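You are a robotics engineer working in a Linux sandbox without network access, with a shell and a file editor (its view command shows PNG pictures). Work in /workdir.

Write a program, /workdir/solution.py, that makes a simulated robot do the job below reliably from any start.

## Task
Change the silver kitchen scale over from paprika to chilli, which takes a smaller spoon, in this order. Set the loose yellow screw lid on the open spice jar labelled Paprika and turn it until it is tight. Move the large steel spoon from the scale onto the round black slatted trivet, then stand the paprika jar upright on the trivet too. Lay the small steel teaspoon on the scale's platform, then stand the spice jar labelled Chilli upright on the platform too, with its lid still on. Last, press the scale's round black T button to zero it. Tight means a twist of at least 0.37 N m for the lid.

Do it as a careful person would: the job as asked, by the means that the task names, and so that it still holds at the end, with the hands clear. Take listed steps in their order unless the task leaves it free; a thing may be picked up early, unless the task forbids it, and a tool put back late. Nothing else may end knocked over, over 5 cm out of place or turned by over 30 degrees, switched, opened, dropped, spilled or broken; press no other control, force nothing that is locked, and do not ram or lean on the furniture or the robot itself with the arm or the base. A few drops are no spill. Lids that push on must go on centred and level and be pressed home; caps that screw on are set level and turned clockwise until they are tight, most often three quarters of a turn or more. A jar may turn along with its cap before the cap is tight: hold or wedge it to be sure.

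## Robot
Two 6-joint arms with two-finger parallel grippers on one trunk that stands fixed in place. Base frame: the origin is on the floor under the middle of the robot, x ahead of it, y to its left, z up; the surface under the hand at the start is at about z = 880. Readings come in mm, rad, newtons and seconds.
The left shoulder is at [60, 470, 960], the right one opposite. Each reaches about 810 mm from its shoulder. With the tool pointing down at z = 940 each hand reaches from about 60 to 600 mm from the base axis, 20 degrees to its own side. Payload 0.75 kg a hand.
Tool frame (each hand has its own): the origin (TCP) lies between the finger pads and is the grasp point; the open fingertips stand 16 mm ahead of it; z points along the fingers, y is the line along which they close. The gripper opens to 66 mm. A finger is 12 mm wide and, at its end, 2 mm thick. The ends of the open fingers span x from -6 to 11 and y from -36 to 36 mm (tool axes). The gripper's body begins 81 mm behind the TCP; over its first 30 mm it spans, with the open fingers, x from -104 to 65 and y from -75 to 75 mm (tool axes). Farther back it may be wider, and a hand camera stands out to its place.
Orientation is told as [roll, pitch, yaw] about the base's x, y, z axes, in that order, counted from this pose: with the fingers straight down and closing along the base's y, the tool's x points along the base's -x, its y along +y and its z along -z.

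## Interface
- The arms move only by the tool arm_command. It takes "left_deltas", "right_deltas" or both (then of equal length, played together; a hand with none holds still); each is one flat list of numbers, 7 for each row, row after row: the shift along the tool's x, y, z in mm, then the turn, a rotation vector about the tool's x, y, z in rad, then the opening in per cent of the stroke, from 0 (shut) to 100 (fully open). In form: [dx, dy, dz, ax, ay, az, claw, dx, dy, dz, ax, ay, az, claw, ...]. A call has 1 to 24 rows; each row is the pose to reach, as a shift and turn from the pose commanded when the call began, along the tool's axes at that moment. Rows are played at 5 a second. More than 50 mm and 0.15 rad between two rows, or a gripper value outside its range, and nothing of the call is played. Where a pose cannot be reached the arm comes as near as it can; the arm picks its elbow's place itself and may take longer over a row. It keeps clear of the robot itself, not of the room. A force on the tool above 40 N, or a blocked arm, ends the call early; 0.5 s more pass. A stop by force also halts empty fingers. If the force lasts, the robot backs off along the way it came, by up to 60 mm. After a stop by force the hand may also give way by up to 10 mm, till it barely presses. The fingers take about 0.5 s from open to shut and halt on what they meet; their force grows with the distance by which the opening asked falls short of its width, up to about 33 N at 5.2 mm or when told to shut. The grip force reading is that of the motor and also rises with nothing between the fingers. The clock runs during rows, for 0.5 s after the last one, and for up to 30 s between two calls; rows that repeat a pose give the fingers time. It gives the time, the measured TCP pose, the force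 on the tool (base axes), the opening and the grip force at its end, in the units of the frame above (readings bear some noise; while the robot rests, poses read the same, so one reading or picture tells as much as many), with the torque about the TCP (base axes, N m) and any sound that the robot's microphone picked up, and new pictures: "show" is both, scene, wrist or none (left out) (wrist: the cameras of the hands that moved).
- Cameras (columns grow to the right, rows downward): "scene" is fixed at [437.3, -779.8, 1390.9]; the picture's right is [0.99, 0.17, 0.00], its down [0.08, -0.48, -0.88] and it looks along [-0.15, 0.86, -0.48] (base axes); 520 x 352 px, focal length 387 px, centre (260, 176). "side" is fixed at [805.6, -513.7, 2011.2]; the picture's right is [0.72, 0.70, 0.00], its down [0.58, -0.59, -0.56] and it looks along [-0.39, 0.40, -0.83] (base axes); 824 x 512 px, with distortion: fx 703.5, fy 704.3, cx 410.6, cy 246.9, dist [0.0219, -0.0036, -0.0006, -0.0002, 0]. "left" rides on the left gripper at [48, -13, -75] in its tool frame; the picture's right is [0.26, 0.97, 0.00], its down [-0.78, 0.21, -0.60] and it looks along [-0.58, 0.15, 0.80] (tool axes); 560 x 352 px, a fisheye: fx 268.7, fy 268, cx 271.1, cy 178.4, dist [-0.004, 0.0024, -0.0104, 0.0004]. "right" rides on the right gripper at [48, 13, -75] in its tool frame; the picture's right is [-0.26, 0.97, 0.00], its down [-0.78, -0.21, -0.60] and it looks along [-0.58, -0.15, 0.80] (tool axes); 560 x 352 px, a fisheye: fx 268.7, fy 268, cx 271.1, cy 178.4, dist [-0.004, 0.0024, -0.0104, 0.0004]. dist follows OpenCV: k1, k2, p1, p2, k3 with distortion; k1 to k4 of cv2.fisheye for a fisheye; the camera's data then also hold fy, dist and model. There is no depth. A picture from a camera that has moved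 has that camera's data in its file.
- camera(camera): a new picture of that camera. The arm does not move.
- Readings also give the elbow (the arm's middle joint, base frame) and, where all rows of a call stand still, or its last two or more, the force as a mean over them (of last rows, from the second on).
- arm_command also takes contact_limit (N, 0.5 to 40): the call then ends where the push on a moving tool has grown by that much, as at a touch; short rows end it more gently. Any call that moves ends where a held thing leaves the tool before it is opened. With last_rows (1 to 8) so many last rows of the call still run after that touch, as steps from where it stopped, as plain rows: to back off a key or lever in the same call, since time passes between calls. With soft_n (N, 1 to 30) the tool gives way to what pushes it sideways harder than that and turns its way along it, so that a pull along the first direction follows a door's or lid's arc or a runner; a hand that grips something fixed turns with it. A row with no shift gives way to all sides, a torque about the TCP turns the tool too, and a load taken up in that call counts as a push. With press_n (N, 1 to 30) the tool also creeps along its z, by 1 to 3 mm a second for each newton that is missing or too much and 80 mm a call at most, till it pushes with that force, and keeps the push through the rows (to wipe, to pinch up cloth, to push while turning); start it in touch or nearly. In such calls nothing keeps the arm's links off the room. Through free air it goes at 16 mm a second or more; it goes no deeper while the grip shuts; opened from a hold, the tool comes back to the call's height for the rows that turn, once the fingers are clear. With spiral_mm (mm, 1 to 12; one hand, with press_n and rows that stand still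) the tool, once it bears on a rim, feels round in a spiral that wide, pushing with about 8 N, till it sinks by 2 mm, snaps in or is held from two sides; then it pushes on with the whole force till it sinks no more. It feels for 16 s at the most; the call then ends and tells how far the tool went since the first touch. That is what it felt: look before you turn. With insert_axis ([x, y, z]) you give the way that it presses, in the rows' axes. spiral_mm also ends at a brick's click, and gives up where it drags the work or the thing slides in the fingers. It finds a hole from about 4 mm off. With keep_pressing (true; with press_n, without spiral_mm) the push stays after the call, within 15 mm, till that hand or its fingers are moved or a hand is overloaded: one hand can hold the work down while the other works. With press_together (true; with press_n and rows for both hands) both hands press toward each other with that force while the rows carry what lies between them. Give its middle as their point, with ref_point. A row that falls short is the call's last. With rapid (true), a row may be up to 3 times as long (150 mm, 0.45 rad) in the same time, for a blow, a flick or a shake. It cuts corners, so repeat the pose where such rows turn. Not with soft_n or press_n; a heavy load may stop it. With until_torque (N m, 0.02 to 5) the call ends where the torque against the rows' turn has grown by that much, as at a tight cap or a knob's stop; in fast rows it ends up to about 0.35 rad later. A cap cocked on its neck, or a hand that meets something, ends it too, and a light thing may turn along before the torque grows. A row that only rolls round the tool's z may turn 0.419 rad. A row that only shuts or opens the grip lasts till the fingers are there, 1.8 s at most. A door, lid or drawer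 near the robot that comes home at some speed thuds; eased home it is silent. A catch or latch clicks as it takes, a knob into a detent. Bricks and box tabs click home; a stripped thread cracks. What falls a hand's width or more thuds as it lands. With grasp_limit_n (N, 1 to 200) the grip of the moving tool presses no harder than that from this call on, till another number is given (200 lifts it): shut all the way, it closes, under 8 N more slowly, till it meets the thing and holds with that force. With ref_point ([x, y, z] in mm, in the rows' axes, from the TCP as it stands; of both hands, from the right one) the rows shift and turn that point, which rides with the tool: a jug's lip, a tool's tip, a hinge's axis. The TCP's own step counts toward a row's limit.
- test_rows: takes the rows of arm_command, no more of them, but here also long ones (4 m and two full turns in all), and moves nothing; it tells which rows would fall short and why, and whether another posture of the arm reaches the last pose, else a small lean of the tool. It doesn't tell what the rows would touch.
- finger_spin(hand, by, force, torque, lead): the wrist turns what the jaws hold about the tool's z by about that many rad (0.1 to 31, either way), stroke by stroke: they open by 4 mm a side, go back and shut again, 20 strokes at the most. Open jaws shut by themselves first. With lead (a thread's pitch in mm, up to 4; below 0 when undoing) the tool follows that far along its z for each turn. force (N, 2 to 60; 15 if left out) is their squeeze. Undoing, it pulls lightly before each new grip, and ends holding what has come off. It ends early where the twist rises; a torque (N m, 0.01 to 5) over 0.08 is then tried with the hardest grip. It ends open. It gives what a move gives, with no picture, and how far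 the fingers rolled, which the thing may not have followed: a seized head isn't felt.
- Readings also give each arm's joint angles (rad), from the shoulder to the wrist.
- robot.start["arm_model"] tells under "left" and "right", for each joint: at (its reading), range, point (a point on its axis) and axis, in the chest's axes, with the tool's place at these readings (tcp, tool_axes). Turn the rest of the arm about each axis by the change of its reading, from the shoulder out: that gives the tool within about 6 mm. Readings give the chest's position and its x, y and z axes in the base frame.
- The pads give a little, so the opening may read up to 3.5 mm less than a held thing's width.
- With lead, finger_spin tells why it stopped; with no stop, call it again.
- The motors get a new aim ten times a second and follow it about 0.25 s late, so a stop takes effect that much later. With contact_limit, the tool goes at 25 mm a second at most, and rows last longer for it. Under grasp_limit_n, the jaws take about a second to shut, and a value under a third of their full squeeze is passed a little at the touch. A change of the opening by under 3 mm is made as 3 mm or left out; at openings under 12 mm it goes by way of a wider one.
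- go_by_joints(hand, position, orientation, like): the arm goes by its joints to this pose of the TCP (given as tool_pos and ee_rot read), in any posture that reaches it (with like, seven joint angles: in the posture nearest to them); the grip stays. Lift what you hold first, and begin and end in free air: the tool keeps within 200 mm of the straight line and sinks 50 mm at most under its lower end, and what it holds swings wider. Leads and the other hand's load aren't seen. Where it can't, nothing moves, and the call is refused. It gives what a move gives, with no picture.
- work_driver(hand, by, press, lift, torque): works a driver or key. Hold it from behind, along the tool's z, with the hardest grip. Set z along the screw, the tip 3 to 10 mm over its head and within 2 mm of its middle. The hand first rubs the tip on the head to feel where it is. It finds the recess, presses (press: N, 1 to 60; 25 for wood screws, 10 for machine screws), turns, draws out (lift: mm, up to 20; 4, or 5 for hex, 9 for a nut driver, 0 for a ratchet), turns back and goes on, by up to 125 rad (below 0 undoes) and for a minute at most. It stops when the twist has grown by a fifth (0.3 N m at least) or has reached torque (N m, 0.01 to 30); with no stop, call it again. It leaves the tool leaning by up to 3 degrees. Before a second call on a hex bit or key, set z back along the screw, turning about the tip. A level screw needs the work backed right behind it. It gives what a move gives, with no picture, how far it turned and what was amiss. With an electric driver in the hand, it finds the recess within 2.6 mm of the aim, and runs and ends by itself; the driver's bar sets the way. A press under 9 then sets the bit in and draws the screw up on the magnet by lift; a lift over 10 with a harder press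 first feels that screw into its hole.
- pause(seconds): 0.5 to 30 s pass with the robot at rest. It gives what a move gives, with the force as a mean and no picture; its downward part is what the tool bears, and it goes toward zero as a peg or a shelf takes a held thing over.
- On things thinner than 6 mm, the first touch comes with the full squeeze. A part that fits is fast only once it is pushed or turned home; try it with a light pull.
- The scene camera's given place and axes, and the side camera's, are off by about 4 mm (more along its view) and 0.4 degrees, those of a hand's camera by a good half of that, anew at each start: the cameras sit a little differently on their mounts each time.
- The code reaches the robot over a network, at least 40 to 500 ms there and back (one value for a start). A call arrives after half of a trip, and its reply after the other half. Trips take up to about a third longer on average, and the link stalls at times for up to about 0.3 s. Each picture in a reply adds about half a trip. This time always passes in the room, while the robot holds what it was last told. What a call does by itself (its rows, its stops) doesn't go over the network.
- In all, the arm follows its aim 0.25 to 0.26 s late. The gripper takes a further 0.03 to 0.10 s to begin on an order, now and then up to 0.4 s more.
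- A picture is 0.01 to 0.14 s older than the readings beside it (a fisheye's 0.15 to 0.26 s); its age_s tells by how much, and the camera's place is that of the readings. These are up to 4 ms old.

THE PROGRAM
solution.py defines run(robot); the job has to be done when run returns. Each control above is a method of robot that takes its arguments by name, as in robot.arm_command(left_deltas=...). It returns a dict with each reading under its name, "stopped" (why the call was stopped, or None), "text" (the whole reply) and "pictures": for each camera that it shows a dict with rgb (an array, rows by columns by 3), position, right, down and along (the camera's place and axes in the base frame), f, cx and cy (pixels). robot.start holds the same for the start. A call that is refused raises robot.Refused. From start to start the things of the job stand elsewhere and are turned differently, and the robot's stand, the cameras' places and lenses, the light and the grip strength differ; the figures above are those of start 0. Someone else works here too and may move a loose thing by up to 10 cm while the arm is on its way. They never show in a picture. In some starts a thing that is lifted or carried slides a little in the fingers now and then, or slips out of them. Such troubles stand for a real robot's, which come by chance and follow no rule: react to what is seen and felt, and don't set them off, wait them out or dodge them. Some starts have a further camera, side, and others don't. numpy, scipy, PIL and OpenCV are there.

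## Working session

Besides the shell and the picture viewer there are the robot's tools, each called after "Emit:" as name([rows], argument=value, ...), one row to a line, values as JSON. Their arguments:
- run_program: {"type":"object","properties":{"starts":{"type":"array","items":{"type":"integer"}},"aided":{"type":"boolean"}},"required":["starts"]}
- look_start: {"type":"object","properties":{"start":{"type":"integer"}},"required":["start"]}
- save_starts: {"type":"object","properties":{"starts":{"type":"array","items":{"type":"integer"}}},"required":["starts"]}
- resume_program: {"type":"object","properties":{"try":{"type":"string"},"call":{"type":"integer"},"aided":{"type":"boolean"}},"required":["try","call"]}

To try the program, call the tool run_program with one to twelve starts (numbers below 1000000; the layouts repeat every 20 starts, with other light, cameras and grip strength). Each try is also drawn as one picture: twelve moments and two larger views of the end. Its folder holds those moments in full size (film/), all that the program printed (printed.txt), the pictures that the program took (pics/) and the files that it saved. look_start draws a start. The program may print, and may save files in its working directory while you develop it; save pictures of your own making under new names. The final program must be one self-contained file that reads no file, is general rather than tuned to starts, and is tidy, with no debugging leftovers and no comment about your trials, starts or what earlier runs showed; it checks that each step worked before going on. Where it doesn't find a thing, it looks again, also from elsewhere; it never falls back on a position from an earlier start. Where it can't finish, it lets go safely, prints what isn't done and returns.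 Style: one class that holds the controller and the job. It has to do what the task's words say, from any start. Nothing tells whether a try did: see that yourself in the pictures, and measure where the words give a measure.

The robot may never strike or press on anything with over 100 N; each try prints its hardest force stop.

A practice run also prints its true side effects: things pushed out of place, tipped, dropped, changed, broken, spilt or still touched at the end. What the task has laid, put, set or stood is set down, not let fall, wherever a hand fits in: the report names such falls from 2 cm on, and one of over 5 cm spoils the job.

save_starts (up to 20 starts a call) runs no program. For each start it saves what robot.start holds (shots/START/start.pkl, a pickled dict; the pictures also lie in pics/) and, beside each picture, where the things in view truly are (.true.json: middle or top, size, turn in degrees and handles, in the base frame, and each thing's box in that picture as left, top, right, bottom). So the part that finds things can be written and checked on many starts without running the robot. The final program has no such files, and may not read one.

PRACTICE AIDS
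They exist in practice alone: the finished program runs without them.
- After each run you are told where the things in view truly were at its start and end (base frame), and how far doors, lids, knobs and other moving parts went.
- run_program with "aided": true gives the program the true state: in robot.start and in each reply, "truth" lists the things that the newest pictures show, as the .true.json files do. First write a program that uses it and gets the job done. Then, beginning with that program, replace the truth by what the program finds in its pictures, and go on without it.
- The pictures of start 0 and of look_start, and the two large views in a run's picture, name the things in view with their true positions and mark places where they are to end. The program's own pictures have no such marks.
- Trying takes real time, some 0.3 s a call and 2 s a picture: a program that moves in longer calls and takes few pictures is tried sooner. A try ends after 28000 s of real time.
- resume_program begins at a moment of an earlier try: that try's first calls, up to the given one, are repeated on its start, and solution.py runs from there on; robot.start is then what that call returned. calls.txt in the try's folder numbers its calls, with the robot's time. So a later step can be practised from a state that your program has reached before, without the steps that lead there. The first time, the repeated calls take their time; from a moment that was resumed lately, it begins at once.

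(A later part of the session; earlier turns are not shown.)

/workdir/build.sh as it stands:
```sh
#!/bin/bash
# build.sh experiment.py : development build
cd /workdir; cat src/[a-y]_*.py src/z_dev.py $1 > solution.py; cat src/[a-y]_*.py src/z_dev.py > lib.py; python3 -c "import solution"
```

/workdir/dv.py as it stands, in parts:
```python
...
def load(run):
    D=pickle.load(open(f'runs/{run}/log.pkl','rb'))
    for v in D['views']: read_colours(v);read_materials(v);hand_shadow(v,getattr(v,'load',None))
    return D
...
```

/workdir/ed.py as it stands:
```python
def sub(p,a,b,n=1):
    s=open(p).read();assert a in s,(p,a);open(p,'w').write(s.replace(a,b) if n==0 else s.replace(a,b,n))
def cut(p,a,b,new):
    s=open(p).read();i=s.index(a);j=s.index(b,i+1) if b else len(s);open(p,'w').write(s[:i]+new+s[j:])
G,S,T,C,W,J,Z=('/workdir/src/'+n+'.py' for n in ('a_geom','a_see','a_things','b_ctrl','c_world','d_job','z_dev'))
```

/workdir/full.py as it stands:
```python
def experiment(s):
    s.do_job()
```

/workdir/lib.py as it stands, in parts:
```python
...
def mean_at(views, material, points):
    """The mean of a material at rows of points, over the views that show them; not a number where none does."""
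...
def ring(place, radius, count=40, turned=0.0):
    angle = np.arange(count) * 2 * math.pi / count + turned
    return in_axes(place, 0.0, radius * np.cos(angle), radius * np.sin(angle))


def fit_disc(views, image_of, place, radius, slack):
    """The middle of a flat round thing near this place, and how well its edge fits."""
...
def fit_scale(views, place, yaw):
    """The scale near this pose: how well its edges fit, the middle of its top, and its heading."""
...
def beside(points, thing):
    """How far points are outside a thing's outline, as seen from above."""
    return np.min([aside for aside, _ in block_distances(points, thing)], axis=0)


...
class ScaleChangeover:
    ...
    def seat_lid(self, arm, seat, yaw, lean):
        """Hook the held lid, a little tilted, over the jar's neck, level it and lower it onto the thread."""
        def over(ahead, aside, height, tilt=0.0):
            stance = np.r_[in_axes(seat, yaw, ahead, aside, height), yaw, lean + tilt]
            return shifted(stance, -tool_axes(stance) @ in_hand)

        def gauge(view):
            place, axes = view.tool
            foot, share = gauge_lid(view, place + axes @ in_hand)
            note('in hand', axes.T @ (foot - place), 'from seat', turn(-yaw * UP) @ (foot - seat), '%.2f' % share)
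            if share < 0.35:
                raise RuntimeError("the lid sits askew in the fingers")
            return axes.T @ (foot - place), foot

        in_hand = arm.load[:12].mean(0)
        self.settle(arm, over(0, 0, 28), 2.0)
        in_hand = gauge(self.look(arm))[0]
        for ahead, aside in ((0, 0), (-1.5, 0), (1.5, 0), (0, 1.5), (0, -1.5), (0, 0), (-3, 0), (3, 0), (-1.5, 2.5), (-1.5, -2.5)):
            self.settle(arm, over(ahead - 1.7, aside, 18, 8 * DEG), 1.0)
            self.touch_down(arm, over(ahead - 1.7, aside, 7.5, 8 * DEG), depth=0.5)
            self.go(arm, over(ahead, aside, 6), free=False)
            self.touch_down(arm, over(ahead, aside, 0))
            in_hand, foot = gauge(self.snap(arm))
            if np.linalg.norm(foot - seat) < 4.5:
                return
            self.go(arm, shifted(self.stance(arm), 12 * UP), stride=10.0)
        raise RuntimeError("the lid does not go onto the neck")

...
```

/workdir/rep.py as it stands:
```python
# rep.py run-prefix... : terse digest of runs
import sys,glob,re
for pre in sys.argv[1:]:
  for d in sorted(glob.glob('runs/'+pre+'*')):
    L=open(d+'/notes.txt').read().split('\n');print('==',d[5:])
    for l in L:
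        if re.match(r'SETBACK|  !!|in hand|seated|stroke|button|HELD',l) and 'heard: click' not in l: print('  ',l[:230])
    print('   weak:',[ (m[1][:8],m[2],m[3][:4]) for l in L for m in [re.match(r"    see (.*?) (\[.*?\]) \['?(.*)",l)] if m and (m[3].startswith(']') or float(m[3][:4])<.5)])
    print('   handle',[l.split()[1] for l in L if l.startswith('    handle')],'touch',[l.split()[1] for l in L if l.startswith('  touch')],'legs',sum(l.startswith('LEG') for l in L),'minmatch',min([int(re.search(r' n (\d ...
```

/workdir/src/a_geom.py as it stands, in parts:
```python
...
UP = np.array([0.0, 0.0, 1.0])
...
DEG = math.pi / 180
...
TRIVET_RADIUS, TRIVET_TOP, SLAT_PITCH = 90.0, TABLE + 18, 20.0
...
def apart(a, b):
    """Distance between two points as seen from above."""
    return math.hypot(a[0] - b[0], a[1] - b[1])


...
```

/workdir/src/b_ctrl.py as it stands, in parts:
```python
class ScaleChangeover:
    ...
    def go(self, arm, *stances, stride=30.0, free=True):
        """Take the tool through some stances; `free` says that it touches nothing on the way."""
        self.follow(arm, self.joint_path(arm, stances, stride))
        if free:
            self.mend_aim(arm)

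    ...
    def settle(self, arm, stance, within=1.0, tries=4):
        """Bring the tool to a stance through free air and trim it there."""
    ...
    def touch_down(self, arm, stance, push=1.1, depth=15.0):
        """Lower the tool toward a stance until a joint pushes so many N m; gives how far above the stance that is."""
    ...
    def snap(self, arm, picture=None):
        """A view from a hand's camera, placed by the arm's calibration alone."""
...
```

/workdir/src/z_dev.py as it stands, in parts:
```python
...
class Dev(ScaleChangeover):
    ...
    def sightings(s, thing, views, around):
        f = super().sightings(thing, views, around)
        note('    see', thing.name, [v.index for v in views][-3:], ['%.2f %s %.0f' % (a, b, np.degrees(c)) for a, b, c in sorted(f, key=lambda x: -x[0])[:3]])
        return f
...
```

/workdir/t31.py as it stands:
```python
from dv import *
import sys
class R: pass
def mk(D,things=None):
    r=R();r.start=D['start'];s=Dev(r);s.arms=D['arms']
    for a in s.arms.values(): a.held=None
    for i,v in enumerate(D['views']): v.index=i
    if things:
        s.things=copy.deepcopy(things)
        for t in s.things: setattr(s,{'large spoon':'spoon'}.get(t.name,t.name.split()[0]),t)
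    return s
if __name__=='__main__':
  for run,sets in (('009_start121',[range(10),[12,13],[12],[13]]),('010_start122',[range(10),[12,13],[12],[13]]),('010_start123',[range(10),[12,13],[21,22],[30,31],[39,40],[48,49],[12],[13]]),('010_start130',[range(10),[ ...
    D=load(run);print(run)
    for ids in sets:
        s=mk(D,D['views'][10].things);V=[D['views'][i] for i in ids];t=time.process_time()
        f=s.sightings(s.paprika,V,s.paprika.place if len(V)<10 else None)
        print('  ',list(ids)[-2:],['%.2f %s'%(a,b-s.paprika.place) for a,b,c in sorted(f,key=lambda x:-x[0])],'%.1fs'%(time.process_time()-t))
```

```bash
cd /workdir && for r in 123 131 144 145; do echo == $r; grep -E "settle|step|in hand|SETB|!!" runs/011_start$r/notes.txt | cut -c1-130 | sed 's/  */ /g'; done
```

```text
== 123
 settle 3.0 1 [ 0.8 -1. 0.4]
 settle 1.0 4 [ 0.1 -0.7 -0.3]
 settle 2.0 3 [ 0. -0.2 0.2]
in hand [ 1.9 -0.1 20.9] from seat [ 1. -1.2 27.7] 0.62
 settle 1.0 2 [-0.8 0.4 0.1]
 step 5.0 6.0 [-5. -0.2] [-0.7 0.2]
 step 2.5 4.2 [ 0.3 -0.6] [0.2 0. ]
 step 0.0 3.0 [-0.1 -0.1] [0.2 0.1]
 step 5.0 9.8 [ 2.1 -1. ] [-0.2 0.9]
in hand [ 1.8 0.2 21.8] from seat [0. 0.9 9.1] 0.77
 settle 1.0 4 [-1.4 -0.3 -0.7]
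 step 5.0 5.0 [-0.6 -0.2] [-1.2 -0.5]
 step 2.5 4.8 [ 0.4 -0.3] [ 0.1 -0.9]
 step 0.0 0.3 [0.4 1.4] [ 1.4 -0. ]
 step 5.0 8.7 [2.2 1.6] [0.4 0.6]
in hand [ 1.6 0.3 21.9] from seat [-0.9 0.9 8.7] 0.77
 settle 1.0 2 [ 0.5 -0.1 -0.1]
 step 5.0 4.6 [-5.2 -0.2] [ 0.8 -0.4]
 step 2.5 4.6 [-4.3 0.2] [ 0.6 -0.2]
 step 0.0 4.6 [-2.7 0.9] [-0. 0.]
 step 5.0 9.6 [0.8 0.1] [-0.2 0.9]
 step 2.5 1.6 [0.1 0.2] [-0.5 0.5]
 step 0.0 1.1 [ 0. -0.1] [-0.1 -0.2]
 step -2.5 -1.7 [-0.4 -0.5] [-0.3 -0.3]
 step -5.0 -2.5 [3.2 3.5] [ 0.5 -0.8]
in hand [ 1.9 0.2 21.6] from seat [ 2.5 -0.1 -2.1] 0.79
== 131
 settle 3.0 1 [ 0.4 0.4 -2.3]
 settle 1.0 4 [ 0.3 -0.1 -2.7]
 settle 2.0 2 [ 0.1 0.1 -0.9]
in hand [ 1.3 -0.1 19.7] from seat [ 1.4 0.1 26.3] 0.75
 settle 1.0 4 [ 0.4 -0.3 0.6]
 step 5.0 4.4 [-0.9 -0.3] [ 0.6 -0.4]
 step 2.5 1.0 [-1. -0.1] [ 0.3 -0. ]
 step 0.0 0.3 [-0.3 0.7] [ 1. -0.6]
 step 5.0 6.4 [ 0.1 -3.6] [1. 0.]
 step 2.5 -0.9 [-5.9 -0.6] [0.4 0.2]
 step 0.0 -0.8 [-6.1 -1. ] [0.3 0.3]
 step -2.5 -0.7 [-4.5 0.1] [-1.1 1.2]
 step -5.0 -0.9 [ 0.8 -2.9] [-1. 1.1]
 step -7.5 -1.2 [3.6 2.2] [ 0. -0.2]
in hand [ 1.4 -0.1 19.9] from seat [ 0.3 -0. -1.3] 0.73
== 144
 settle 3.0 1 [-0.8 -0.1 -2. ]
 settle 1.0 4 [-0.8 -0. 0.5]
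 settle 2.0 2 [-0.4 -1.4 -0.9]
in hand [ 2.6 -1. 21.7] from seat [-0.5 -0.6 27.3] 0.71
 settle 1.0 2 [ 0.7 -0.4 0.3]
 step 5.0 5.2 [-5.3 0.3] [-0.8 0.7]
 step 2.5 5.6 [-0.7 -0.6] [-0.3 -0.5]
 step 0.0 4.1 [0.1 0.3] [ 0.3 -0.2]
 step 2.5 3.0 [ 0.1 -0.2] [ 1.4 -0.2]
 step 0.0 -0.6 [-4.1 0.5] [ 1.2 -0.3]
 step -2.5 -0.4 [-4.1 0.8] [0.7 0.1]
 step -5.0 -0.5 [1.7 3. ] [0.7 0.1]
in hand [ 1.7 -0.3 23.2] from seat [ 1.9 1.3 -2.5] 0.73
== 145
 settle 3.0 1 [0.4 0.6 0.6]
 settle 1.0 1 [-0.2 -0.1 0.7]
 settle 2.0 2 [ 0.7 -0.8 -0.9]
in hand [ 4.4 0.2 18.1] from seat [ 0.6 -1.7 27.8] 0.54
 settle 1.0 4 [-0.8 -0.4 0.4]
 step 5.0 6.3 [0. 0.6] [ 1.4 -0.4]
 step 2.5 5.0 [0.6 1.9] [ 1. -1.]
 step 2.5 3.5 [ 0. -0.3] [-0. 0.1]
 step 0.0 0.9 [0.1 0.4] [-0.3 -0.6]
 step -2.5 -0.0 [1.9 3.8] [ 0.6 -1.5]
in hand [ 4.5 -0.1 17.9] from seat [ 1.8 -0.4 -0.3] 0.64
```

```bash
cd /workdir && python3 - <<'E'
from ed import *
sub(J,'''            self.settle(arm, over(ahead - 1.7, aside, 18, 8 * DEG), 1.0)
            self.touch_down(arm, over(ahead - 1.7, aside, 7.5, 8 * DEG), depth=0.5)
            self.go(arm, over(ahead, aside, 6), free=False)
            self.touch_down(arm, over(ahead, aside, 0))
            in_hand, foot = gauge(self.snap(arm))
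            if np.linalg.norm(foot - seat) < 4.5:
''','''            self.settle(arm, over(ahead - 2, aside, 18, 8 * DEG), 1.5)
            self.touch_down(arm, over(ahead - 2, aside, 6, 8 * DEG), depth=0.5)
            self.go(arm, over(ahead + 2, aside, 6, 8 * DEG), over(ahead + 2, aside, 5), free=False)
            self.touch_down(arm, over(ahead + 1, aside, 0))
            in_hand, foot = gauge(self.snap(arm))
            if abs(foot[2] - seat[2]) < 4.5 and apart(foot, seat) < 8:
''')
sub(J,"((0, 0), (-1.5, 0), (1.5, 0), (0, 1.5), (0, -1.5), (0, 0), (-3, 0), (3, 0), (-1.5, 2.5), (-1.5, -2.5))","((0, 0), (0, 0), (0, 1.5), (0, -1.5), (-2, 0), (2, 0), (0, 3), (0, -3))")
E
./build.sh full.py; cat > t37.py <<'E'
from t31 import *
for run in ('009_start121','010_start130','010_start131','010_start122'):
    D=load(run)
    for i,v in enumerate(D['views']):
        if v.tag.startswith('put/') and v.held:
            s=mk(D,v.things);lv=[b for b in (s.scale,s.trivet) if beside(v.tool[0],b)<0]
            if not lv: continue
            b=lv[0];f=s.sightings(b,[v],b.place)
            if b is s.trivet: r=fit_disc([v],lambda w:w.black,b.place,TRIVET_RADIUS-.5,5);ring_=mean_at([v],'black',np.array([ring(b.place-UP,TRIVET_RADIUS-3),ring(b.place,TRIVET_RADIUS+14)]));x=(np.nanmean(ring_,1).round(2).tolist(),np.isfinite(ring_).sum(1))
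            else: r=fit_scale([v],b.place,b.yaw);x=''
            print(run,i,v.held,b.name,['%.2f %s'%(a,p-b.place) for a,p,c in f],x, '%.2f'%(r[1] if b is s.trivet else r[0]))
E
python3 t37.py
```

```text
009_start121 42 large spoon trivet [] ([1.0, 0.0], array([14, 14])) 0.29
009_start121 47 paprika jar trivet [] ([0.93, 0.0], array([15, 15])) 0.43
009_start121 53 teaspoon scale []  0.51
009_start121 57 chilli jar scale []  0.33
010_start130 42 large spoon trivet [] ([0.92, 0.0], array([13, 11])) 0.21
010_start130 48 paprika jar trivet ['0.50 [-0.2  0.1  0. ]'] ([0.98, 0.0], array([15, 12])) 0.32
010_start130 56 teaspoon scale []  0.36
010_start130 61 chilli jar scale []  0.41
010_start131 42 large spoon trivet ['0.54 [ 0.6 -0.4  0. ]'] ([1.0, 0.0], array([15, 14])) 0.21
010_start131 48 paprika jar trivet ['0.46 [-0.3  0.2  0. ]'] ([0.93, 0.06], array([15, 14])) 0.39
010_start131 57 teaspoon scale []  0.41
010_start131 62 chilli jar scale []  0.41
```

Emit:
run_program(starts=[160,162,164,165,166,167,168,169])

```text
start 160: the program ran to its end; ended at 455 s after 256 calls; force stops 6, the hardest at 45 N; side effects: none; picture: runs/012_start160/film.png
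truly, at the start (base frame, mm): spice jar middle [363.0, 129.0, 948.0], turned 0.0 degrees; spoon middle [412.0, 219.0, 907.0], turned -2.0 degrees; trivet middle [307.0, -252.0, 889.0], turned -4.0 degrees; teaspoon middle [252.0, 233.0, 887.0], turned 103.0 degrees; kitchen scale pan top [438.0, 150.0, 898.0], turned -90.0 degrees; spice jar middle [390.0, -106.0, 930.0], turned -40.0 degrees; kitchen scale tare button middle [334.0, 95.0, 899.0], slid to -0.0 (shut 0.0, open 2.0); lid middle [390.0, -106.0, 974.0], turned -40.0 degrees; lid middle [280.0, 20.0, 889.0], turned -90.0 degrees; kitchen scale middle [420.0, 150.0, 889.0], turned -90.0 degrees; steel stone dish middle [555.0, 390.0, 895.0], turned -90.0 degrees; pitted cherry middle [664.0, -43.0, 916.0], turned 9.0 degrees; pitted cherry middle [665.0, -15.0, 916.0], turned 70.0 degrees; pitted cherry middle [670.0, -66.0, 916.0], turned 37.0 degrees; pitted cherry middle [682.0, 7.0, 916.0], turned -13.0 degrees; pitted cherry middle [687.0, -20.0, 916.0], turned -64.0 degrees
truly, at the end (base frame, mm): spice jar middle [249.0, 82.0, 930.0], turned -16.0 degrees; spoon middle [317.0, -259.0, 907.0], turned -97.0 degrees; trivet middle [298.0, -251.0, 889.0], turned -4.0 degrees; teaspoon middle [252.0, 233.0, 887.0], turned 103.0 degrees; kitchen scale pan top [438.0, 150.0, 898.0], turned -90.0 degrees; spice jar middle [390.0, -106.0, 930.0], turned -40.0 degrees; kitchen scale tare button middle [334.0, 95.0, 899.0], slid to -0.0 (shut 0.0, open 2.0); lid middle [390.0, -106.0, 974.0], turned -40.0 degrees; lid middle [249.0, 82.0, 975.0], turned 38.0 degrees; kitchen scale middle [420.0, 150.0, 889.0], turned -90.0 degrees; steel stone dish middle [555.0, 390.0, 895.0], turned -90.0 degrees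; lime middle [651.0, -444.0, 924.0], turned -87.0 degrees; lime middle [684.0, -392.0, 925.0], turned -92.0 degrees
truly, parts that move: kitchen scale tare button slides from 0 (shut) to 2 (open) mm: -0 at the start, -0 to -0 on the way, -0 at the end
setback: the large spoon has moved
setback: the large spoon has moved
setback: the right arm stopped short: stopped in row 2 (right hand): the force on the tool passed its limit at 44 N (the readings are from after the stop); the commanded pose is now the measured one
setback: the right arm stopped short: stopped in row 2 (right hand): the force on the tool passed its limit at 45 N (the readings are from after the stop); the commanded pose is now the measured one
setback: the right arm stopped short: stopped in row 2 (right hand): the force on the tool passed its limit at 42 N (the readings are from after the stop); the commanded pose is now the measured one
setback: the right arm stopped short: stopped in row 2 (right hand): the force on the tool passed its limit at 41 N (the readings are from after the stop); the commanded pose is now the measured one
setback: the right arm stopped short: stopped in row 2 (right hand): the force on the tool passed its limit at 42 N (the readings are from after the stop); the commanded pose is now the measured one
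setback: the right arm stopped short: stopped in row 2 (right hand): the force on the tool passed its limit at 40 N (the readings are from after the stop); the commanded pose is now the measured one
not done: move the large spoon to the trivet; stand the paprika jar on the trivet; lay the teaspoon on the scale; stand the chilli jar on the scale; zero the scale

start 162: the program ran to its end; ended at 362 s after 194 calls; force stops 0; side effects: none; picture: runs/012_start162/film.png
truly, at the start (base frame, mm): spice jar middle [390.0, 174.0, 948.0], turned -134.0 degrees; spoon middle [489.0, 210.0, 907.0], turned 107.0 degrees; trivet middle [335.0, -283.0, 889.0], turned -103.0 degrees; teaspoon middle [233.0, 329.0, 887.0], turned -82.0 degrees; kitchen scale pan top [438.0, 200.0, 898.0], turned -90.0 degrees; spice jar middle [304.0, -130.0, 930.0], turned -100.0 degrees; kitchen scale tare button middle [334.0, 145.0, 899.0], slid to -0.0 (shut 0.0, open 2.0); lid middle [304.0, -130.0, 974.0], turned -100.0 degrees; lid middle [280.0, 70.0, 889.0], turned -90.0 degrees; kitchen scale middle [420.0, 200.0, 889.0], turned -90.0 degrees; pitted cherry middle [664.0, 7.0, 916.0], turned 8.0 degrees; pitted cherry middle [670.0, -16.0, 916.0], turned 37.0 degrees; pitted cherry middle [665.0, 34.0, 916.0], turned 70.0 degrees; steel stone dish middle [555.0, 440.0, 895.0], turned -90.0 degrees; pitted cherry middle [687.0, 30.0, 916.0], turned -64.0 degrees; pitted cherry middle [692.0, 2.0, 916.0], turned -40.0 degrees
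truly, at the end (base frame, mm): spice jar middle [246.0, 81.0, 930.0], turned -162.0 degrees; spoon middle [339.0, -248.0, 907.0], turned 142.0 degrees; trivet middle [335.0, -283.0, 889.0], turned -103.0 degrees; teaspoon middle [233.0, 329.0, 887.0], turned -82.0 degrees; kitchen scale pan top [438.0, 200.0, 898.0], turned -90.0 degrees; spice jar middle [304.0, -130.0, 930.0], turned -100.0 degrees; kitchen scale tare button middle [334.0, 145.0, 899.0], slid to -0.0 (shut 0.0, open 2.0); lid middle [304.0, -130.0, 974.0], turned -100.0 degrees; kitchen scale middle [420.0, 200.0, 889.0], turned -90.0 degrees; lid middle [246.0, 81.0, 975.0], turned 21.0 degrees; steel stone dish middle [555.0, 440.0, 895.0], turned -90.0 degrees; lime middle [650.0, -395.0, 924.0], turned -87.0 degrees; lime middle [664.0, -471.0, 925.0], turned -90.0 degrees; lime middle [683.0, -342.0, 925.0], turned -92.0 degrees; beef short rib middle [456.0, -717.0, 907.0], turned 10.0 degrees
truly, parts that move: kitchen scale tare button slides from 0 (shut) to 2 (open) mm: -0 at the start, -0 to -0 on the way, -0 at the end
setback: the large spoon is not in the hand
setback: the large spoon has moved
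setback: the large spoon has moved
setback: no hand has room to move the large spoon
setback: no hand has room to move the large spoon
setback: no hand has room to move the large spoon
setback: no hand has room to move the large spoon
setback: no hand has room to move the large spoon
not done: move the large spoon to the trivet; stand the paprika jar on the trivet; lay the teaspoon on the scale; stand the chilli jar on the scale; zero the scale

start 164: the program did not end by itself; ended at 455 s after 195 calls; force stops 0; side effects: none; picture: runs/012_start164/film.png
truly, at the start (base frame, mm): spice jar middle [409.0, 171.0, 948.0], turned 63.0 degrees; spoon middle [430.0, 250.0, 907.0], turned 0.0 degrees; trivet middle [348.0, -258.0, 889.0], turned -98.0 degrees; teaspoon middle [244.0, 213.0, 887.0], turned -94.0 degrees; kitchen scale pan top [438.0, 200.0, 898.0], turned -90.0 degrees; spice jar middle [389.0, 72.0, 930.0], turned -164.0 degrees; kitchen scale tare button middle [334.0, 145.0, 899.0], slid to -0.0 (shut 0.0, open 2.0); lid middle [389.0, 72.0, 974.0], turned -164.0 degrees; lid middle [280.0, 70.0, 889.0], turned -90.0 degrees; kitchen scale middle [420.0, 200.0, 889.0], turned -90.0 degrees; cherry stone middle [544.0, 424.0, 887.0], turned 4.0 degrees; cherry stone middle [554.0, 418.0, 887.0], turned -168.0 degrees; cherry stone middle [544.0, 436.0, 887.0], turned -43.0 degrees; cherry stone middle [554.0, 431.0, 887.0], turned 145.0 degrees; cherry stone middle [543.0, 448.0, 887.0], turned -90.0 degrees; steel stone dish middle [555.0, 440.0, 895.0], turned -90.0 degrees
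truly, at the end (base frame, mm): spice jar middle [404.0, 166.0, 948.0], turned 64.0 degrees; spoon middle [430.0, 250.0, 907.0], turned 0.0 degrees; trivet middle [348.0, -258.0, 889.0], turned -98.0 degrees; teaspoon middle [244.0, 213.0, 887.0], turned -94.0 degrees; kitchen scale pan top [438.0, 200.0, 898.0], turned -90.0 degrees; spice jar middle [389.0, 72.0, 930.0], turned -164.0 degrees; kitchen scale tare button middle [334.0, 145.0, 899.0], slid to -0.0 (shut 0.0, open 2.0); lid middle [404.0, 166.0, 995.0], turned 2.0 degrees; kitchen scale middle [420.0, 200.0, 889.0], turned -90.0 degrees; lid middle [389.0, 72.0, 974.0], turned -164.0 degrees; lime middle [650.0, -395.0, 924.0], turned -87.0 degrees; lime middle [683.0, -342.0, 925.0], turned -92.0 degrees; cherry stone middle [544.0, 424.0, 887.0], turned 4.0 degrees; cherry stone middle [544.0, 436.0, 887.0], turned -43.0 degrees; cherry stone middle [543.0, 448.0, 887.0], turned -90.0 degrees; cherry stone middle [554.0, 418.0, 887.0], turned -168.0 degrees
truly, parts that move: kitchen scale tare button slides from 0 (shut) to 2 (open) mm: -0 at the start, -0 to -0 on the way, -0 at the end
setback: the lid has not stayed on the jar
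setback: the paprika jar is nowhere to be seen
setback: the paprika jar is nowhere to be seen
setback: the paprika jar is nowhere to be seen
setback: the paprika jar is nowhere to be seen

start 165: the program ran to its end; ended at 611 s after 334 calls; force stops 0; side effects: none; picture: runs/012_start165/film.png
truly, at the start (base frame, mm): spice jar middle [362.0, 177.0, 948.0], turned -35.0 degrees; spoon middle [487.0, 194.0, 907.0], turned 93.0 degrees; trivet middle [283.0, -200.0, 889.0], turned -20.0 degrees; teaspoon middle [253.0, 174.0, 887.0], turned -111.0 degrees; kitchen scale pan top [438.0, 200.0, 898.0], turned -90.0 degrees; spice jar middle [295.0, -13.0, 930.0], turned 112.0 degrees; kitchen scale tare button middle [334.0, 145.0, 899.0], slid to -0.0 (shut 0.0, open 2.0); kitchen scale middle [420.0, 200.0, 889.0], turned -90.0 degrees; lid middle [295.0, -13.0, 974.0], turned 112.0 degrees; lid middle [280.0, 70.0, 889.0], turned -90.0 degrees; beef short rib middle [456.0, -717.0, 907.0], turned 10.0 degrees; steel stone dish middle [555.0, 440.0, 895.0], turned -90.0 degrees; lime middle [650.0, -394.0, 924.0], turned -87.0 degrees; lime middle [664.0, -471.0, 925.0], turned -90.0 degrees; pitted cherry middle [665.0, 35.0, 916.0], turned 70.0 degrees; beef short rib middle [470.0, -800.0, 907.0], turned 12.0 degrees
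truly, at the end (base frame, mm): spice jar middle [304.0, -217.0, 948.0], turned 177.0 degrees; spoon middle [264.0, -191.0, 907.0], turned 73.0 degrees; trivet middle [283.0, -200.0, 889.0], turned -20.0 degrees; teaspoon middle [431.0, 186.0, 905.0], turned -45.0 degrees; kitchen scale pan top [438.0, 200.0, 898.0], turned -90.0 degrees; spice jar middle [458.0, 215.0, 948.0], turned 141.0 degrees; kitchen scale tare button middle [334.0, 145.0, 899.0], slid to -0.0 (shut 0.0, open 2.0); lid middle [304.0, -217.0, 993.0], turned -111.0 degrees; lid middle [458.0, 215.0, 992.0], turned 141.0 degrees; kitchen scale middle [420.0, 200.0, 889.0], turned -90.0 degrees; cherry stone middle [544.0, 436.0, 887.0], turned -43.0 degrees; cherry stone middle [543.0, 448.0, 887.0], turned -90.0 degrees; cherry stone middle [554.0, 418.0, 887.0], turned -168.0 degrees; steel stone dish middle [555.0, 440.0, 895.0], turned -90.0 degrees; cherry stone middle [554.0, 431.0, 887.0], turned 145.0 degrees; cherry stone middle [555.0, 444.0, 887.0], turned 98.0 degrees
truly, parts that move: kitchen scale tare button slides from 0 (shut) to 2 (open) mm: -0 at the start, -0 to 2 on the way, -0 at the end
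setback: the paprika jar is not where it was
setback: the paprika jar is not where it was
setback: there is no way to carry the paprika jar
setback: there is no way to carry the paprika jar
the job is done

start 166: the program ran to its end; ended at 545 s after 264 calls; force stops 0; side effects: none; picture: runs/012_start166/film.png
truly, at the start (base frame, mm): spice jar middle [417.0, 188.0, 948.0], turned -62.0 degrees; spoon middle [422.0, 282.0, 907.0], turned -167.0 degrees; trivet middle [280.0, -186.0, 889.0], turned -89.0 degrees; teaspoon middle [267.0, 312.0, 887.0], turned 99.0 degrees; kitchen scale pan top [438.0, 250.0, 898.0], turned -90.0 degrees; spice jar middle [428.0, 14.0, 930.0], turned 17.0 degrees; kitchen scale tare button middle [334.0, 195.0, 899.0], slid to -0.0 (shut 0.0, open 2.0); kitchen scale middle [420.0, 250.0, 889.0], turned -90.0 degrees; steel stone dish middle [555.0, 490.0, 895.0], turned -90.0 degrees; beef short rib middle [456.0, -667.0, 907.0], turned 10.0 degrees; lid middle [280.0, 120.0, 889.0], turned -90.0 degrees; beef short rib middle [470.0, -750.0, 907.0], turned 12.0 degrees; white enamel dish middle [470.0, -750.0, 902.0], turned -78.0 degrees; lid middle [428.0, 14.0, 974.0], turned 17.0 degrees; lime middle [664.0, -421.0, 925.0], turned -90.0 degrees; parsley bunch middle [700.0, -641.0, 1077.0], turned -90.0 degrees
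truly, at the end (base frame, mm): spice jar middle [269.0, -169.0, 948.0], turned -98.0 degrees; spoon middle [286.0, -214.0, 907.0], turned 4.0 degrees; trivet middle [280.0, -195.0, 889.0], turned -89.0 degrees; teaspoon middle [427.0, 239.0, 905.0], turned 135.0 degrees; kitchen scale pan top [438.0, 250.0, 898.0], turned -90.0 degrees; spice jar middle [454.0, 270.0, 948.0], turned 31.0 degrees; kitchen scale tare button middle [334.0, 195.0, 899.0], slid to -0.0 (shut 0.0, open 2.0); lid middle [454.0, 270.0, 992.0], turned 31.0 degrees; lid middle [269.0, -169.0, 993.0], turned 13.0 degrees; kitchen scale middle [420.0, 250.0, 889.0], turned -90.0 degrees; cherry stone middle [543.0, 498.0, 887.0], turned -90.0 degrees; steel stone dish middle [555.0, 490.0, 895.0], turned -90.0 degrees; beef short rib middle [456.0, -667.0, 907.0], turned 10.0 degrees; lime middle [650.0, -344.0, 924.0], turned -87.0 degrees; lime middle [664.0, -421.0, 925.0], turned -90.0 degrees
truly, parts that move: kitchen scale tare button slides from 0 (shut) to 2 (open) mm: -0 at the start, -0 to 2 on the way, -0 at the end
the job is done

start 167: the program ran to its end; ended at 435 s after 239 calls; force stops 0; side effects: none; picture: runs/012_start167/film.png
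truly, at the start (base frame, mm): spice jar middle [379.0, 209.0, 948.0], turned 153.0 degrees; spoon middle [408.0, 277.0, 907.0], turned -1.0 degrees; trivet middle [326.0, -109.0, 889.0], turned -5.0 degrees; teaspoon middle [230.0, 260.0, 887.0], turned -87.0 degrees; kitchen scale pan top [438.0, 250.0, 898.0], turned -90.0 degrees; spice jar middle [407.0, 67.0, 930.0], turned 10.0 degrees; kitchen scale tare button middle [334.0, 195.0, 899.0], slid to -0.0 (shut 0.0, open 2.0); kitchen scale middle [420.0, 250.0, 889.0], turned -90.0 degrees; beef short rib middle [456.0, -667.0, 907.0], turned 10.0 degrees; lid middle [407.0, 67.0, 974.0], turned 10.0 degrees; lid middle [280.0, 120.0, 889.0], turned -90.0 degrees; beef short rib middle [470.0, -750.0, 907.0], turned 12.0 degrees; white enamel dish middle [470.0, -750.0, 902.0], turned -78.0 degrees; lime middle [664.0, -421.0, 925.0], turned -90.0 degrees; parsley bunch middle [700.0, -641.0, 1077.0], turned -90.0 degrees; lime middle [650.0, -344.0, 924.0], turned -87.0 degrees
truly, at the end (base frame, mm): spice jar middle [346.0, -118.0, 948.0], turned 106.0 degrees; spoon middle [304.0, -114.0, 907.0], turned -96.0 degrees; trivet middle [326.0, -109.0, 889.0], turned -5.0 degrees; teaspoon middle [427.0, 239.0, 905.0], turned -49.0 degrees; kitchen scale pan top [438.0, 250.0, 898.0], turned -90.0 degrees; spice jar middle [453.0, 271.0, 948.0], turned 25.0 degrees; kitchen scale tare button middle [334.0, 195.0, 899.0], slid to -0.0 (shut 0.0, open 2.0); lid middle [453.0, 271.0, 992.0], turned 25.0 degrees; kitchen scale middle [420.0, 250.0, 889.0], turned -90.0 degrees; lid middle [346.0, -118.0, 993.0], turned 7.0 degrees; cherry stone middle [543.0, 498.0, 887.0], turned -90.0 degrees; steel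 stone dish middle [555.0, 490.0, 895.0], turned -90.0 degrees; cherry stone middle [566.0, 498.0, 887.0], turned -121.0 degrees; beef short rib middle [456.0, -667.0, 907.0], turned 10.0 degrees; lime middle [650.0, -344.0, 924.0], turned -87.0 degrees; lime middle [664.0, -421.0, 925.0], turned -90.0 degrees
truly, parts that move: kitchen scale tare button slides from 0 (shut) to 2 (open) mm: -0 at the start, -0 to 2 on the way, -0 at the end
setback: the teaspoon is not where it was
the job is done

start 168: the program ran to its end; ended at 529 s after 284 calls; force stops 0; side effects: none; picture: runs/012_start168/film.png
truly, at the start (base frame, mm): spice jar middle [365.0, 201.0, 948.0], turned 76.0 degrees; spoon middle [421.0, 290.0, 907.0], turned -161.0 degrees; trivet middle [291.0, -241.0, 889.0], turned 74.0 degrees; teaspoon middle [254.0, 346.0, 887.0], turned 70.0 degrees; kitchen scale pan top [438.0, 250.0, 898.0], turned -90.0 degrees; spice jar middle [302.0, -30.0, 930.0], turned 71.0 degrees; kitchen scale tare button middle [334.0, 195.0, 899.0], slid to -0.0 (shut 0.0, open 2.0); kitchen scale middle [420.0, 250.0, 889.0], turned -90.0 degrees; lid middle [280.0, 120.0, 889.0], turned -90.0 degrees; beef short rib middle [456.0, -667.0, 907.0], turned 10.0 degrees; lid middle [302.0, -30.0, 974.0], turned 71.0 degrees; cherry stone middle [544.0, 475.0, 887.0], turned 4.0 degrees; beef short rib middle [470.0, -750.0, 907.0], turned 12.0 degrees; cherry stone middle [554.0, 468.0, 887.0], turned -168.0 degrees; cherry stone middle [544.0, 486.0, 887.0], turned -43.0 degrees; white enamel dish middle [470.0, -750.0, 902.0], turned -78.0 degrees
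truly, at the end (base frame, mm): spice jar middle [298.0, -257.0, 948.0], turned 30.0 degrees; spoon middle [301.0, -215.0, 907.0], turned -14.0 degrees; trivet middle [291.0, -241.0, 889.0], turned 74.0 degrees; teaspoon middle [424.0, 241.0, 905.0], turned 134.0 degrees; kitchen scale pan top [438.0, 250.0, 898.0], turned -90.0 degrees; spice jar middle [460.0, 265.0, 948.0], turned 102.0 degrees; kitchen scale tare button middle [334.0, 195.0, 899.0], slid to -0.0 (shut 0.0, open 2.0); lid middle [298.0, -257.0, 993.0], turned 23.0 degrees; lid middle [460.0, 265.0, 992.0], turned 102.0 degrees; kitchen scale middle [420.0, 250.0, 889.0], turned -90.0 degrees; cherry stone middle [544.0, 475.0, 887.0], turned 4.0 degrees; cherry stone middle [544.0, 486.0, 887.0], turned -43.0 degrees; cherry stone middle [554.0, 468.0, 887.0], turned -168.0 degrees; cherry stone middle [543.0, 498.0, 887.0], turned -90.0 degrees; cherry stone middle [554.0, 481.0, 887.0], turned 145.0 degrees; steel stone dish middle [555.0, 490.0, 895.0], turned -90.0 degrees
truly, parts that move: kitchen scale tare button slides from 0 (shut) to 2 (open) mm: -0 at the start, -0 to 2 on the way, -0 at the end
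setback: the large spoon is not where it was
setback: the large spoon is not in the hand
the job is done

start 169: the program ran to its end; ended at 506 s after 266 calls; force stops 0; side effects: none; picture: runs/012_start169/film.png
truly, at the start (base frame, mm): spice jar middle [402.0, 164.0, 948.0], turned -13.0 degrees; spoon middle [430.0, 250.0, 907.0], turned 0.0 degrees; trivet middle [269.0, -179.0, 889.0], turned 92.0 degrees; teaspoon middle [260.0, 240.0, 887.0], turned -70.0 degrees; kitchen scale pan top [438.0, 200.0, 898.0], turned -90.0 degrees; spice jar middle [225.0, -19.0, 930.0], turned -154.0 degrees; kitchen scale tare button middle [334.0, 145.0, 899.0], slid to -0.0 (shut 0.0, open 2.0); lid middle [225.0, -19.0, 974.0], turned -154.0 degrees; kitchen scale middle [420.0, 200.0, 889.0], turned -90.0 degrees; lid middle [280.0, 70.0, 889.0], turned -90.0 degrees; steel stone dish middle [555.0, 440.0, 895.0], turned -90.0 degrees; pitted cherry middle [664.0, 7.0, 916.0], turned 8.0 degrees; pitted cherry middle [670.0, -16.0, 916.0], turned 37.0 degrees; pitted cherry middle [665.0, 34.0, 916.0], turned 70.0 degrees; pitted cherry middle [682.0, 56.0, 916.0], turned -13.0 degrees; pitted cherry middle [687.0, 30.0, 916.0], turned -64.0 degrees
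truly, at the end (base frame, mm): spice jar middle [259.0, -158.0, 948.0], turned -41.0 degrees; spoon middle [272.0, -199.0, 907.0], turned 3.0 degrees; trivet middle [269.0, -184.0, 889.0], turned 92.0 degrees; teaspoon middle [431.0, 186.0, 905.0], turned -45.0 degrees; kitchen scale pan top [438.0, 200.0, 898.0], turned -90.0 degrees; spice jar middle [456.0, 218.0, 948.0], turned -139.0 degrees; kitchen scale tare button middle [334.0, 145.0, 899.0], slid to -0.0 (shut 0.0, open 2.0); lid middle [259.0, -158.0, 993.0], turned -82.0 degrees; lid middle [456.0, 218.0, 992.0], turned -139.0 degrees; kitchen scale middle [420.0, 200.0, 889.0], turned -90.0 degrees; cherry stone middle [544.0, 436.0, 887.0], turned -43.0 degrees; cherry stone middle [543.0, 448.0, 887.0], turned -90.0 degrees; cherry stone middle [554.0, 418.0, 887.0], turned -168.0 degrees; steel stone dish middle [555.0, 440.0, 895.0], turned -90.0 degrees; cherry stone middle [554.0, 431.0, 887.0], turned 145.0 degrees; cherry stone middle [555.0, 444.0, 887.0], turned 98.0 degrees
truly, parts that move: kitchen scale tare button slides from 0 (shut) to 2 (open) mm: -0 at the start, -0 to 2 on the way, -0 at the end
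the job is done
```

```bash
cd /workdir; ls runs/012_start164; tail -5 runs/012_start164/calls.txt | cut -c1-300; cat runs/012_start164/printed.txt | tail; python3 rep.py 012_start16[025-9] | cut -c1-200 | grep -v "passed its limit"
```

```text
calls.txt
film
film.png
pics
printed.txt
solution.py
191 444.7 s arm_command
192 445.0 s camera
193 448.4 s arm_command
194 448.7 s camera
195 455.1 s arm_command
setback: the lid has not stayed on the jar
setback: the paprika jar is nowhere to be seen
setback: the paprika jar is nowhere to be seen
setback: the paprika jar is nowhere to be seen
setback: the paprika jar is nowhere to be seen
== 012_start160
   in hand [ 0.5  0.1 18.9] from seat [ 2.  -0.7 26.9] 0.73
   in hand [ 0.5  0.1 17.9] from seat [2.3 0.6 0.9] 0.68
   stroke 265.0 [0.11, 0.1, 0.06, 0.09, 0.08, 0.14, 0.08, 0.05, 0.12, 0.11, 0.09, 0.09, 0.07, 0.09, 0.15, 0.08, 0.42, 0.58, 0.71] [ 2.  -0.4 -0.7] 37.3
   SETBACK the large spoon has moved
   SETBACK the large spoon has moved
     !! call 188 t 324.5 ['stops so far: 1, the hardest at 44 N']
     !! call 189 t 325.5 ['stops so far: 1, the hardest at 44 N']
     !! call 191 t 327.9 ['stops so far: 1, the hardest at 44 N']
     !! call 192 t 332.9 ['stops so far: 1, the hardest at 44 N']
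     !! call 194 t 336.2 ['stops so far: 1, the hardest at 44 N']
     !! call 195 t 338.4 ['stops so far: 1, the hardest at 44 N']
     !! call 197 t 340.1 ['stops so far: 1, the hardest at 44 N']
     !! call 198 t 341.5 ['stops so far: 1, the hardest at 44 N']
     !! call 199 t 342.6 ['stops so far: 1, the hardest at 44 N']
     !! call 201 t 349.6 ['stops so far: 2, the hardest at 45 N']
     !! call 202 t 350.5 ['stops so far: 2, the hardest at 45 N']
     !! call 204 t 353.2 ['stops so far: 2, the hardest at 45 N']
     !! call 205 t 358.3 ['stops so far: 2, the hardest at 45 N']
     !! call 207 t 361.9 ['stops so far: 2, the hardest at 45 N']
     !! call 208 t 364.1 ['stops so far: 2, the hardest at 45 N']
     !! call 210 t 365.9 ['stops so far: 2, the hardest at 45 N']
     !! call 211 t 367.3 ['stops so far: 2, the hardest at 45 N']
     !! call 212 t 368.6 ['stops so far: 2, the hardest at 45 N']
     !! call 213 t 369.7 ['stops so far: 2, the hardest at 45 N']
     !! call 215 t 376.4 ['stops so far: 3, the hardest at 45 N']
     !! call 216 t 377.3 ['stops so far: 3, the hardest at 45 N']
     !! call 218 t 379.5 ['stops so far: 3, the hardest at 45 N']
     !! call 219 t 384.6 ['stops so far: 3, the hardest at 45 N']
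     !! call 221 t 388.1 ['stops so far: 3, the hardest at 45 N']
     !! call 222 t 390.3 ['stops so far: 3, the hardest at 45 N']
     !! call 224 t 392.0 ['stops so far: 3, the hardest at 45 N']
     !! call 225 t 393.2 ['stops so far: 3, the hardest at 45 N']
     !! call 226 t 394.5 ['stops so far: 3, the hardest at 45 N']
     !! call 227 t 395.7 ['stops so far: 3, the hardest at 45 N']
     !! call 228 t 396.8 ['stops so far: 3, the hardest at 45 N']
     !! call 230 t 403.7 ['stops so far: 4, the hardest at 45 N']
     !! call 231 t 404.7 ['stops so far: 4, the hardest at 45 N']
     !! call 233 t 407.0 ['stops so far: 4, the hardest at 45 N']
     !! call 234 t 412.1 ['stops so far: 4, the hardest at 45 N']
     !! call 236 t 416.0 ['stops so far: 4, the hardest at 45 N']
     !! call 237 t 418.2 ['stops so far: 4, the hardest at 45 N']
     !! call 239 t 420.0 ['stops so far: 4, the hardest at 45 N']
     !! call 240 t 421.4 ['stops so far: 4, the hardest at 45 N']
     !! call 241 t 422.5 ['stops so far: 4, the hardest at 45 N']
     !! call 243 t 429.5 ['stops so far: 5, the hardest at 45 N']
     !! call 244 t 430.5 ['stops so far: 5, the hardest at 45 N']
     !! call 246 t 432.9 ['stops so far: 5, the hardest at 45 N']
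     !! call 247 t 438.0 ['stops so far: 5, the hardest at 45 N']
     !! call 249 t 441.8 ['stops so far: 5, the hardest at 45 N']
     !! call 250 t 444.0 ['stops so far: 5, the hardest at 45 N']
     !! call 252 t 445.7 ['stops so far: 5, the hardest at 45 N']
     !! call 253 t 447.2 ['stops so far: 5, the hardest at 45 N']
     !! call 254 t 448.3 ['stops so far: 5, the hardest at 45 N']
     !! call 256 t 454.5 ['stops so far: 6, the hardest at 45 N']
   weak: [('paprika ', '[7, 8, 9]', '0.45'), ('paprika ', '[12, 13]', '0.39'), ('large sp', '[36]', '0.27'), ('large sp', '[37]', '0.31'), ('large sp', '[39]', '0.34'), ('large sp', '[41]', '0.32'), (
   handle ['0.84', '1.00', '0.50', '0.50', '0.50', '0.50', '0.50', '0.50'] touch ['2.7', '0.1', '-0.8', '-1.9', '-1.9'] legs 12 minmatch 0
== 012_start162
   in hand [-0.3  0.2 19. ] from seat [ 2.2 -0.2 27.8] 0.66
   in hand [-0.1  0.1 18.8] from seat [ 1.   0.8 -1.1] 0.64
   stroke 265.0 [0.08, 0.13, 0.1, 0.07, 0.11, 0.08, 0.08, 0.1, 0.1, 0.11, 0.12, 0.07, 0.16, 0.14, 0.09, 0.15, 0.44, 0.57, 0.62] [ 1.8 -0.1  1. ] 37.8
   stroke 285.0 [0.59, 0.76] [-1.  -1.1 -0.9] 37.3
   SETBACK the large spoon is not in the hand
   SETBACK the large spoon has moved
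   SETBACK the large spoon has moved
   SETBACK no hand has room to move the large spoon
   SETBACK no hand has room to move the large spoon
   SETBACK no hand has room to move the large spoon
   SETBACK no hand has room to move the large spoon
   SETBACK no hand has room to move the large spoon
   weak: [('paprika ', '[7, 8, 9]', '0.41'), ('paprika ', '[12, 13]', '0.44'), ('large sp', '[35]', '0.28'), ('large sp', '[36]', '0.38'), ('large sp', '[38]', '0.30'), ('large sp', '[41]', '0.33'), (
   handle ['0.88', '0.87'] touch ['1.4', '-1.3', '-0.6', '-1.9'] legs 6 minmatch 36
== 012_start165
   in hand [ 5.  -0.1 19.3] from seat [-1.5 -0.9 28.3] 0.68
   in hand [ 5.  -0.2 19.7] from seat [ 2.5  0.4 -0.7] 0.70
   SETBACK the paprika jar is not where it was
   stroke 265.0 [0.09, 0.1, 0.06, 0.06, 0.1, 0.07, 0.09, 0.11, 0.07, 0.1, 0.12, 0.08, 0.1, 0.08, 0.08, 0.11, 0.44, 0.56, 0.41] [ 0.2 -1.   0.3] 38.1
   stroke 280.0 [0.74] [-1.  -0.3 -0.2] 38.1
   SETBACK the paprika jar is not where it was
   SETBACK there is no way to carry the paprika jar
   SETBACK there is no way to carry the paprika jar
   button [-0.4  0.7  0. ] 1.0
   weak: [('paprika ', '[7, 8, 9]', '0.39'), ('paprika ', '[12, 13]', '0.43'), ('paprika ', '[23]', ']'), ('paprika ', '[25]', ']'), ('paprika ', '[40]', ']')]
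   handle ['0.86', '0.98', '0.99'] touch ['0.4', '-0.1', '-0.8', '0.0', '-0.5', '0.8', '-0.5', '0.5', '1.0', '0.1', '-3.7'] legs 10 minmatch 14
== 012_start166
   in hand [ 0.3 -0.1 18.8] from seat [ 0.4 -0.3 27.5] 0.55
   in hand [ 0.1  0.  19. ] from seat [2.  0.5 0.4] 0.68
   stroke 260.0 [0.05, 0.04, 0.08, 0.04, 0.05, 0.03, 0.06, 0.1, 0.06, 0.06, 0.08, 0.07, 0.05, 0.05, 0.08, 0.06, 0.38, 0.54] [ 1.8 -0.   0. ] 37.6
   stroke 275.0 [0.7] [-0.3 -0.5 -0.2] 37.6
   button [-0.4  0.6  0. ] 1.0
   weak: [('paprika ', '[7, 8, 9]', '0.36'), ('large sp', '[7, 8, 9]', '0.45'), ('paprika ', '[12, 13]', '0.40')]
   handle ['0.91', '1.00', '0.99'] touch ['0.0', '0.3', '-0.6', '-1.8', '-1.5', '-1.0', '-1.3', '-0.4', '-2.9'] legs 7 minmatch 46
== 012_start167
   in hand [ 0.8  0.1 20.6] from seat [ 1.4  0.  26.4] 0.71
   in hand [ 0.6  0.4 19.7] from seat [2.8 0.3 8.5] 0.70
   in hand [ 0.6  0.3 19.7] from seat [1.  0.6 1.2] 0.70
   stroke 265.0 [0.12, 0.08, 0.1, 0.09, 0.09, 0.11, 0.06, 0.08, 0.09, 0.08, 0.09, 0.11, 0.11, 0.12, 0.09, 0.08, 0.46, 0.6, 0.68] [ 2.   0.2 -0.1] 37.2
   SETBACK the teaspoon is not where it was
   button [-0.1 -0.1  0. ] 1.0
   weak: [('paprika ', '[7, 8, 9]', '0.38'), ('large sp', '[7, 8, 9]', '0.37'), ('paprika ', '[12, 13]', '0.38'), ('teaspoon', '[41]', '0.47')]
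   handle ['0.76', '0.01', '0.97'] touch ['2.1', '7.4', '1.5', '1.1', '-1.0', '0.3', '-1.1', '-1.1', '0.1', '-2.2'] legs 7 minmatch 42
== 012_start168
   in hand [ 0.6  0.2 21.1] from seat [ 0.7  0.3 26.7] 0.71
   in hand [ 0.9  0.1 20.5] from seat [ 2.3  0.7 -0.2] 0.71
   stroke 265.0 [0.09, 0.09, 0.08, 0.08, 0.09, 0.08, 0.06, 0.08, 0.11, 0.08, 0.08, 0.1, 0.07, 0.11, 0.08, 0.11, 0.43, 0.58, 0.69] [2.9 0.3 0.4] 37.8
   SETBACK the large spoon is not where it was
   SETBACK the large spoon is not in the hand
   button [-0.1  0.4  0. ] 1.0
   weak: [('paprika ', '[7, 8, 9]', '0.34'), ('large sp', '[7, 8, 9]', '0.48'), ('paprika ', '[12, 13]', '0.43')]
   handle ['0.01', '0.87', '0.94', '1.00', '0.97'] touch ['0.6', '-1.1', '-1.6', '-1.2', '-0.3', '-0.4', '-0.3', '-0.3', '-2.3'] legs 9 minmatch 46
== 012_start169
   in hand [ 1.6  0.1 20.9] from seat [ 1.4  1.4 24.9] 0.79
   in hand [ 1.9 -0.1 20.7] from seat [ 1.2  0.3 -2.7] 0.86
   stroke 260.0 [0.12, 0.05, 0.08, 0.08, 0.12, 0.09, 0.07, 0.1, 0.07, 0.05, 0.13, 0.14, 0.1, 0.1, 0.12, 0.12, 0.45, 0.58] [ 1.2 -0.5 -0.2] 38.1
   stroke 275.0 [0.81] [-0.1 -0.3 -2.3] 37.7
   button [0.2 0.5 0. ] 1.0
   weak: [('paprika ', '[7, 8, 9]', '0.45'), ('large sp', '[7, 8, 9]', '0.47'), ('paprika ', '[12, 13]', '0.38')]
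   handle ['0.88', '0.98', '1.00'] touch ['1.6', '-2.8', '9.1', '-1.2', '-1.6', '-1.7', '-1.4', '-3.2', '-3.9'] legs 7 minmatch 43
```

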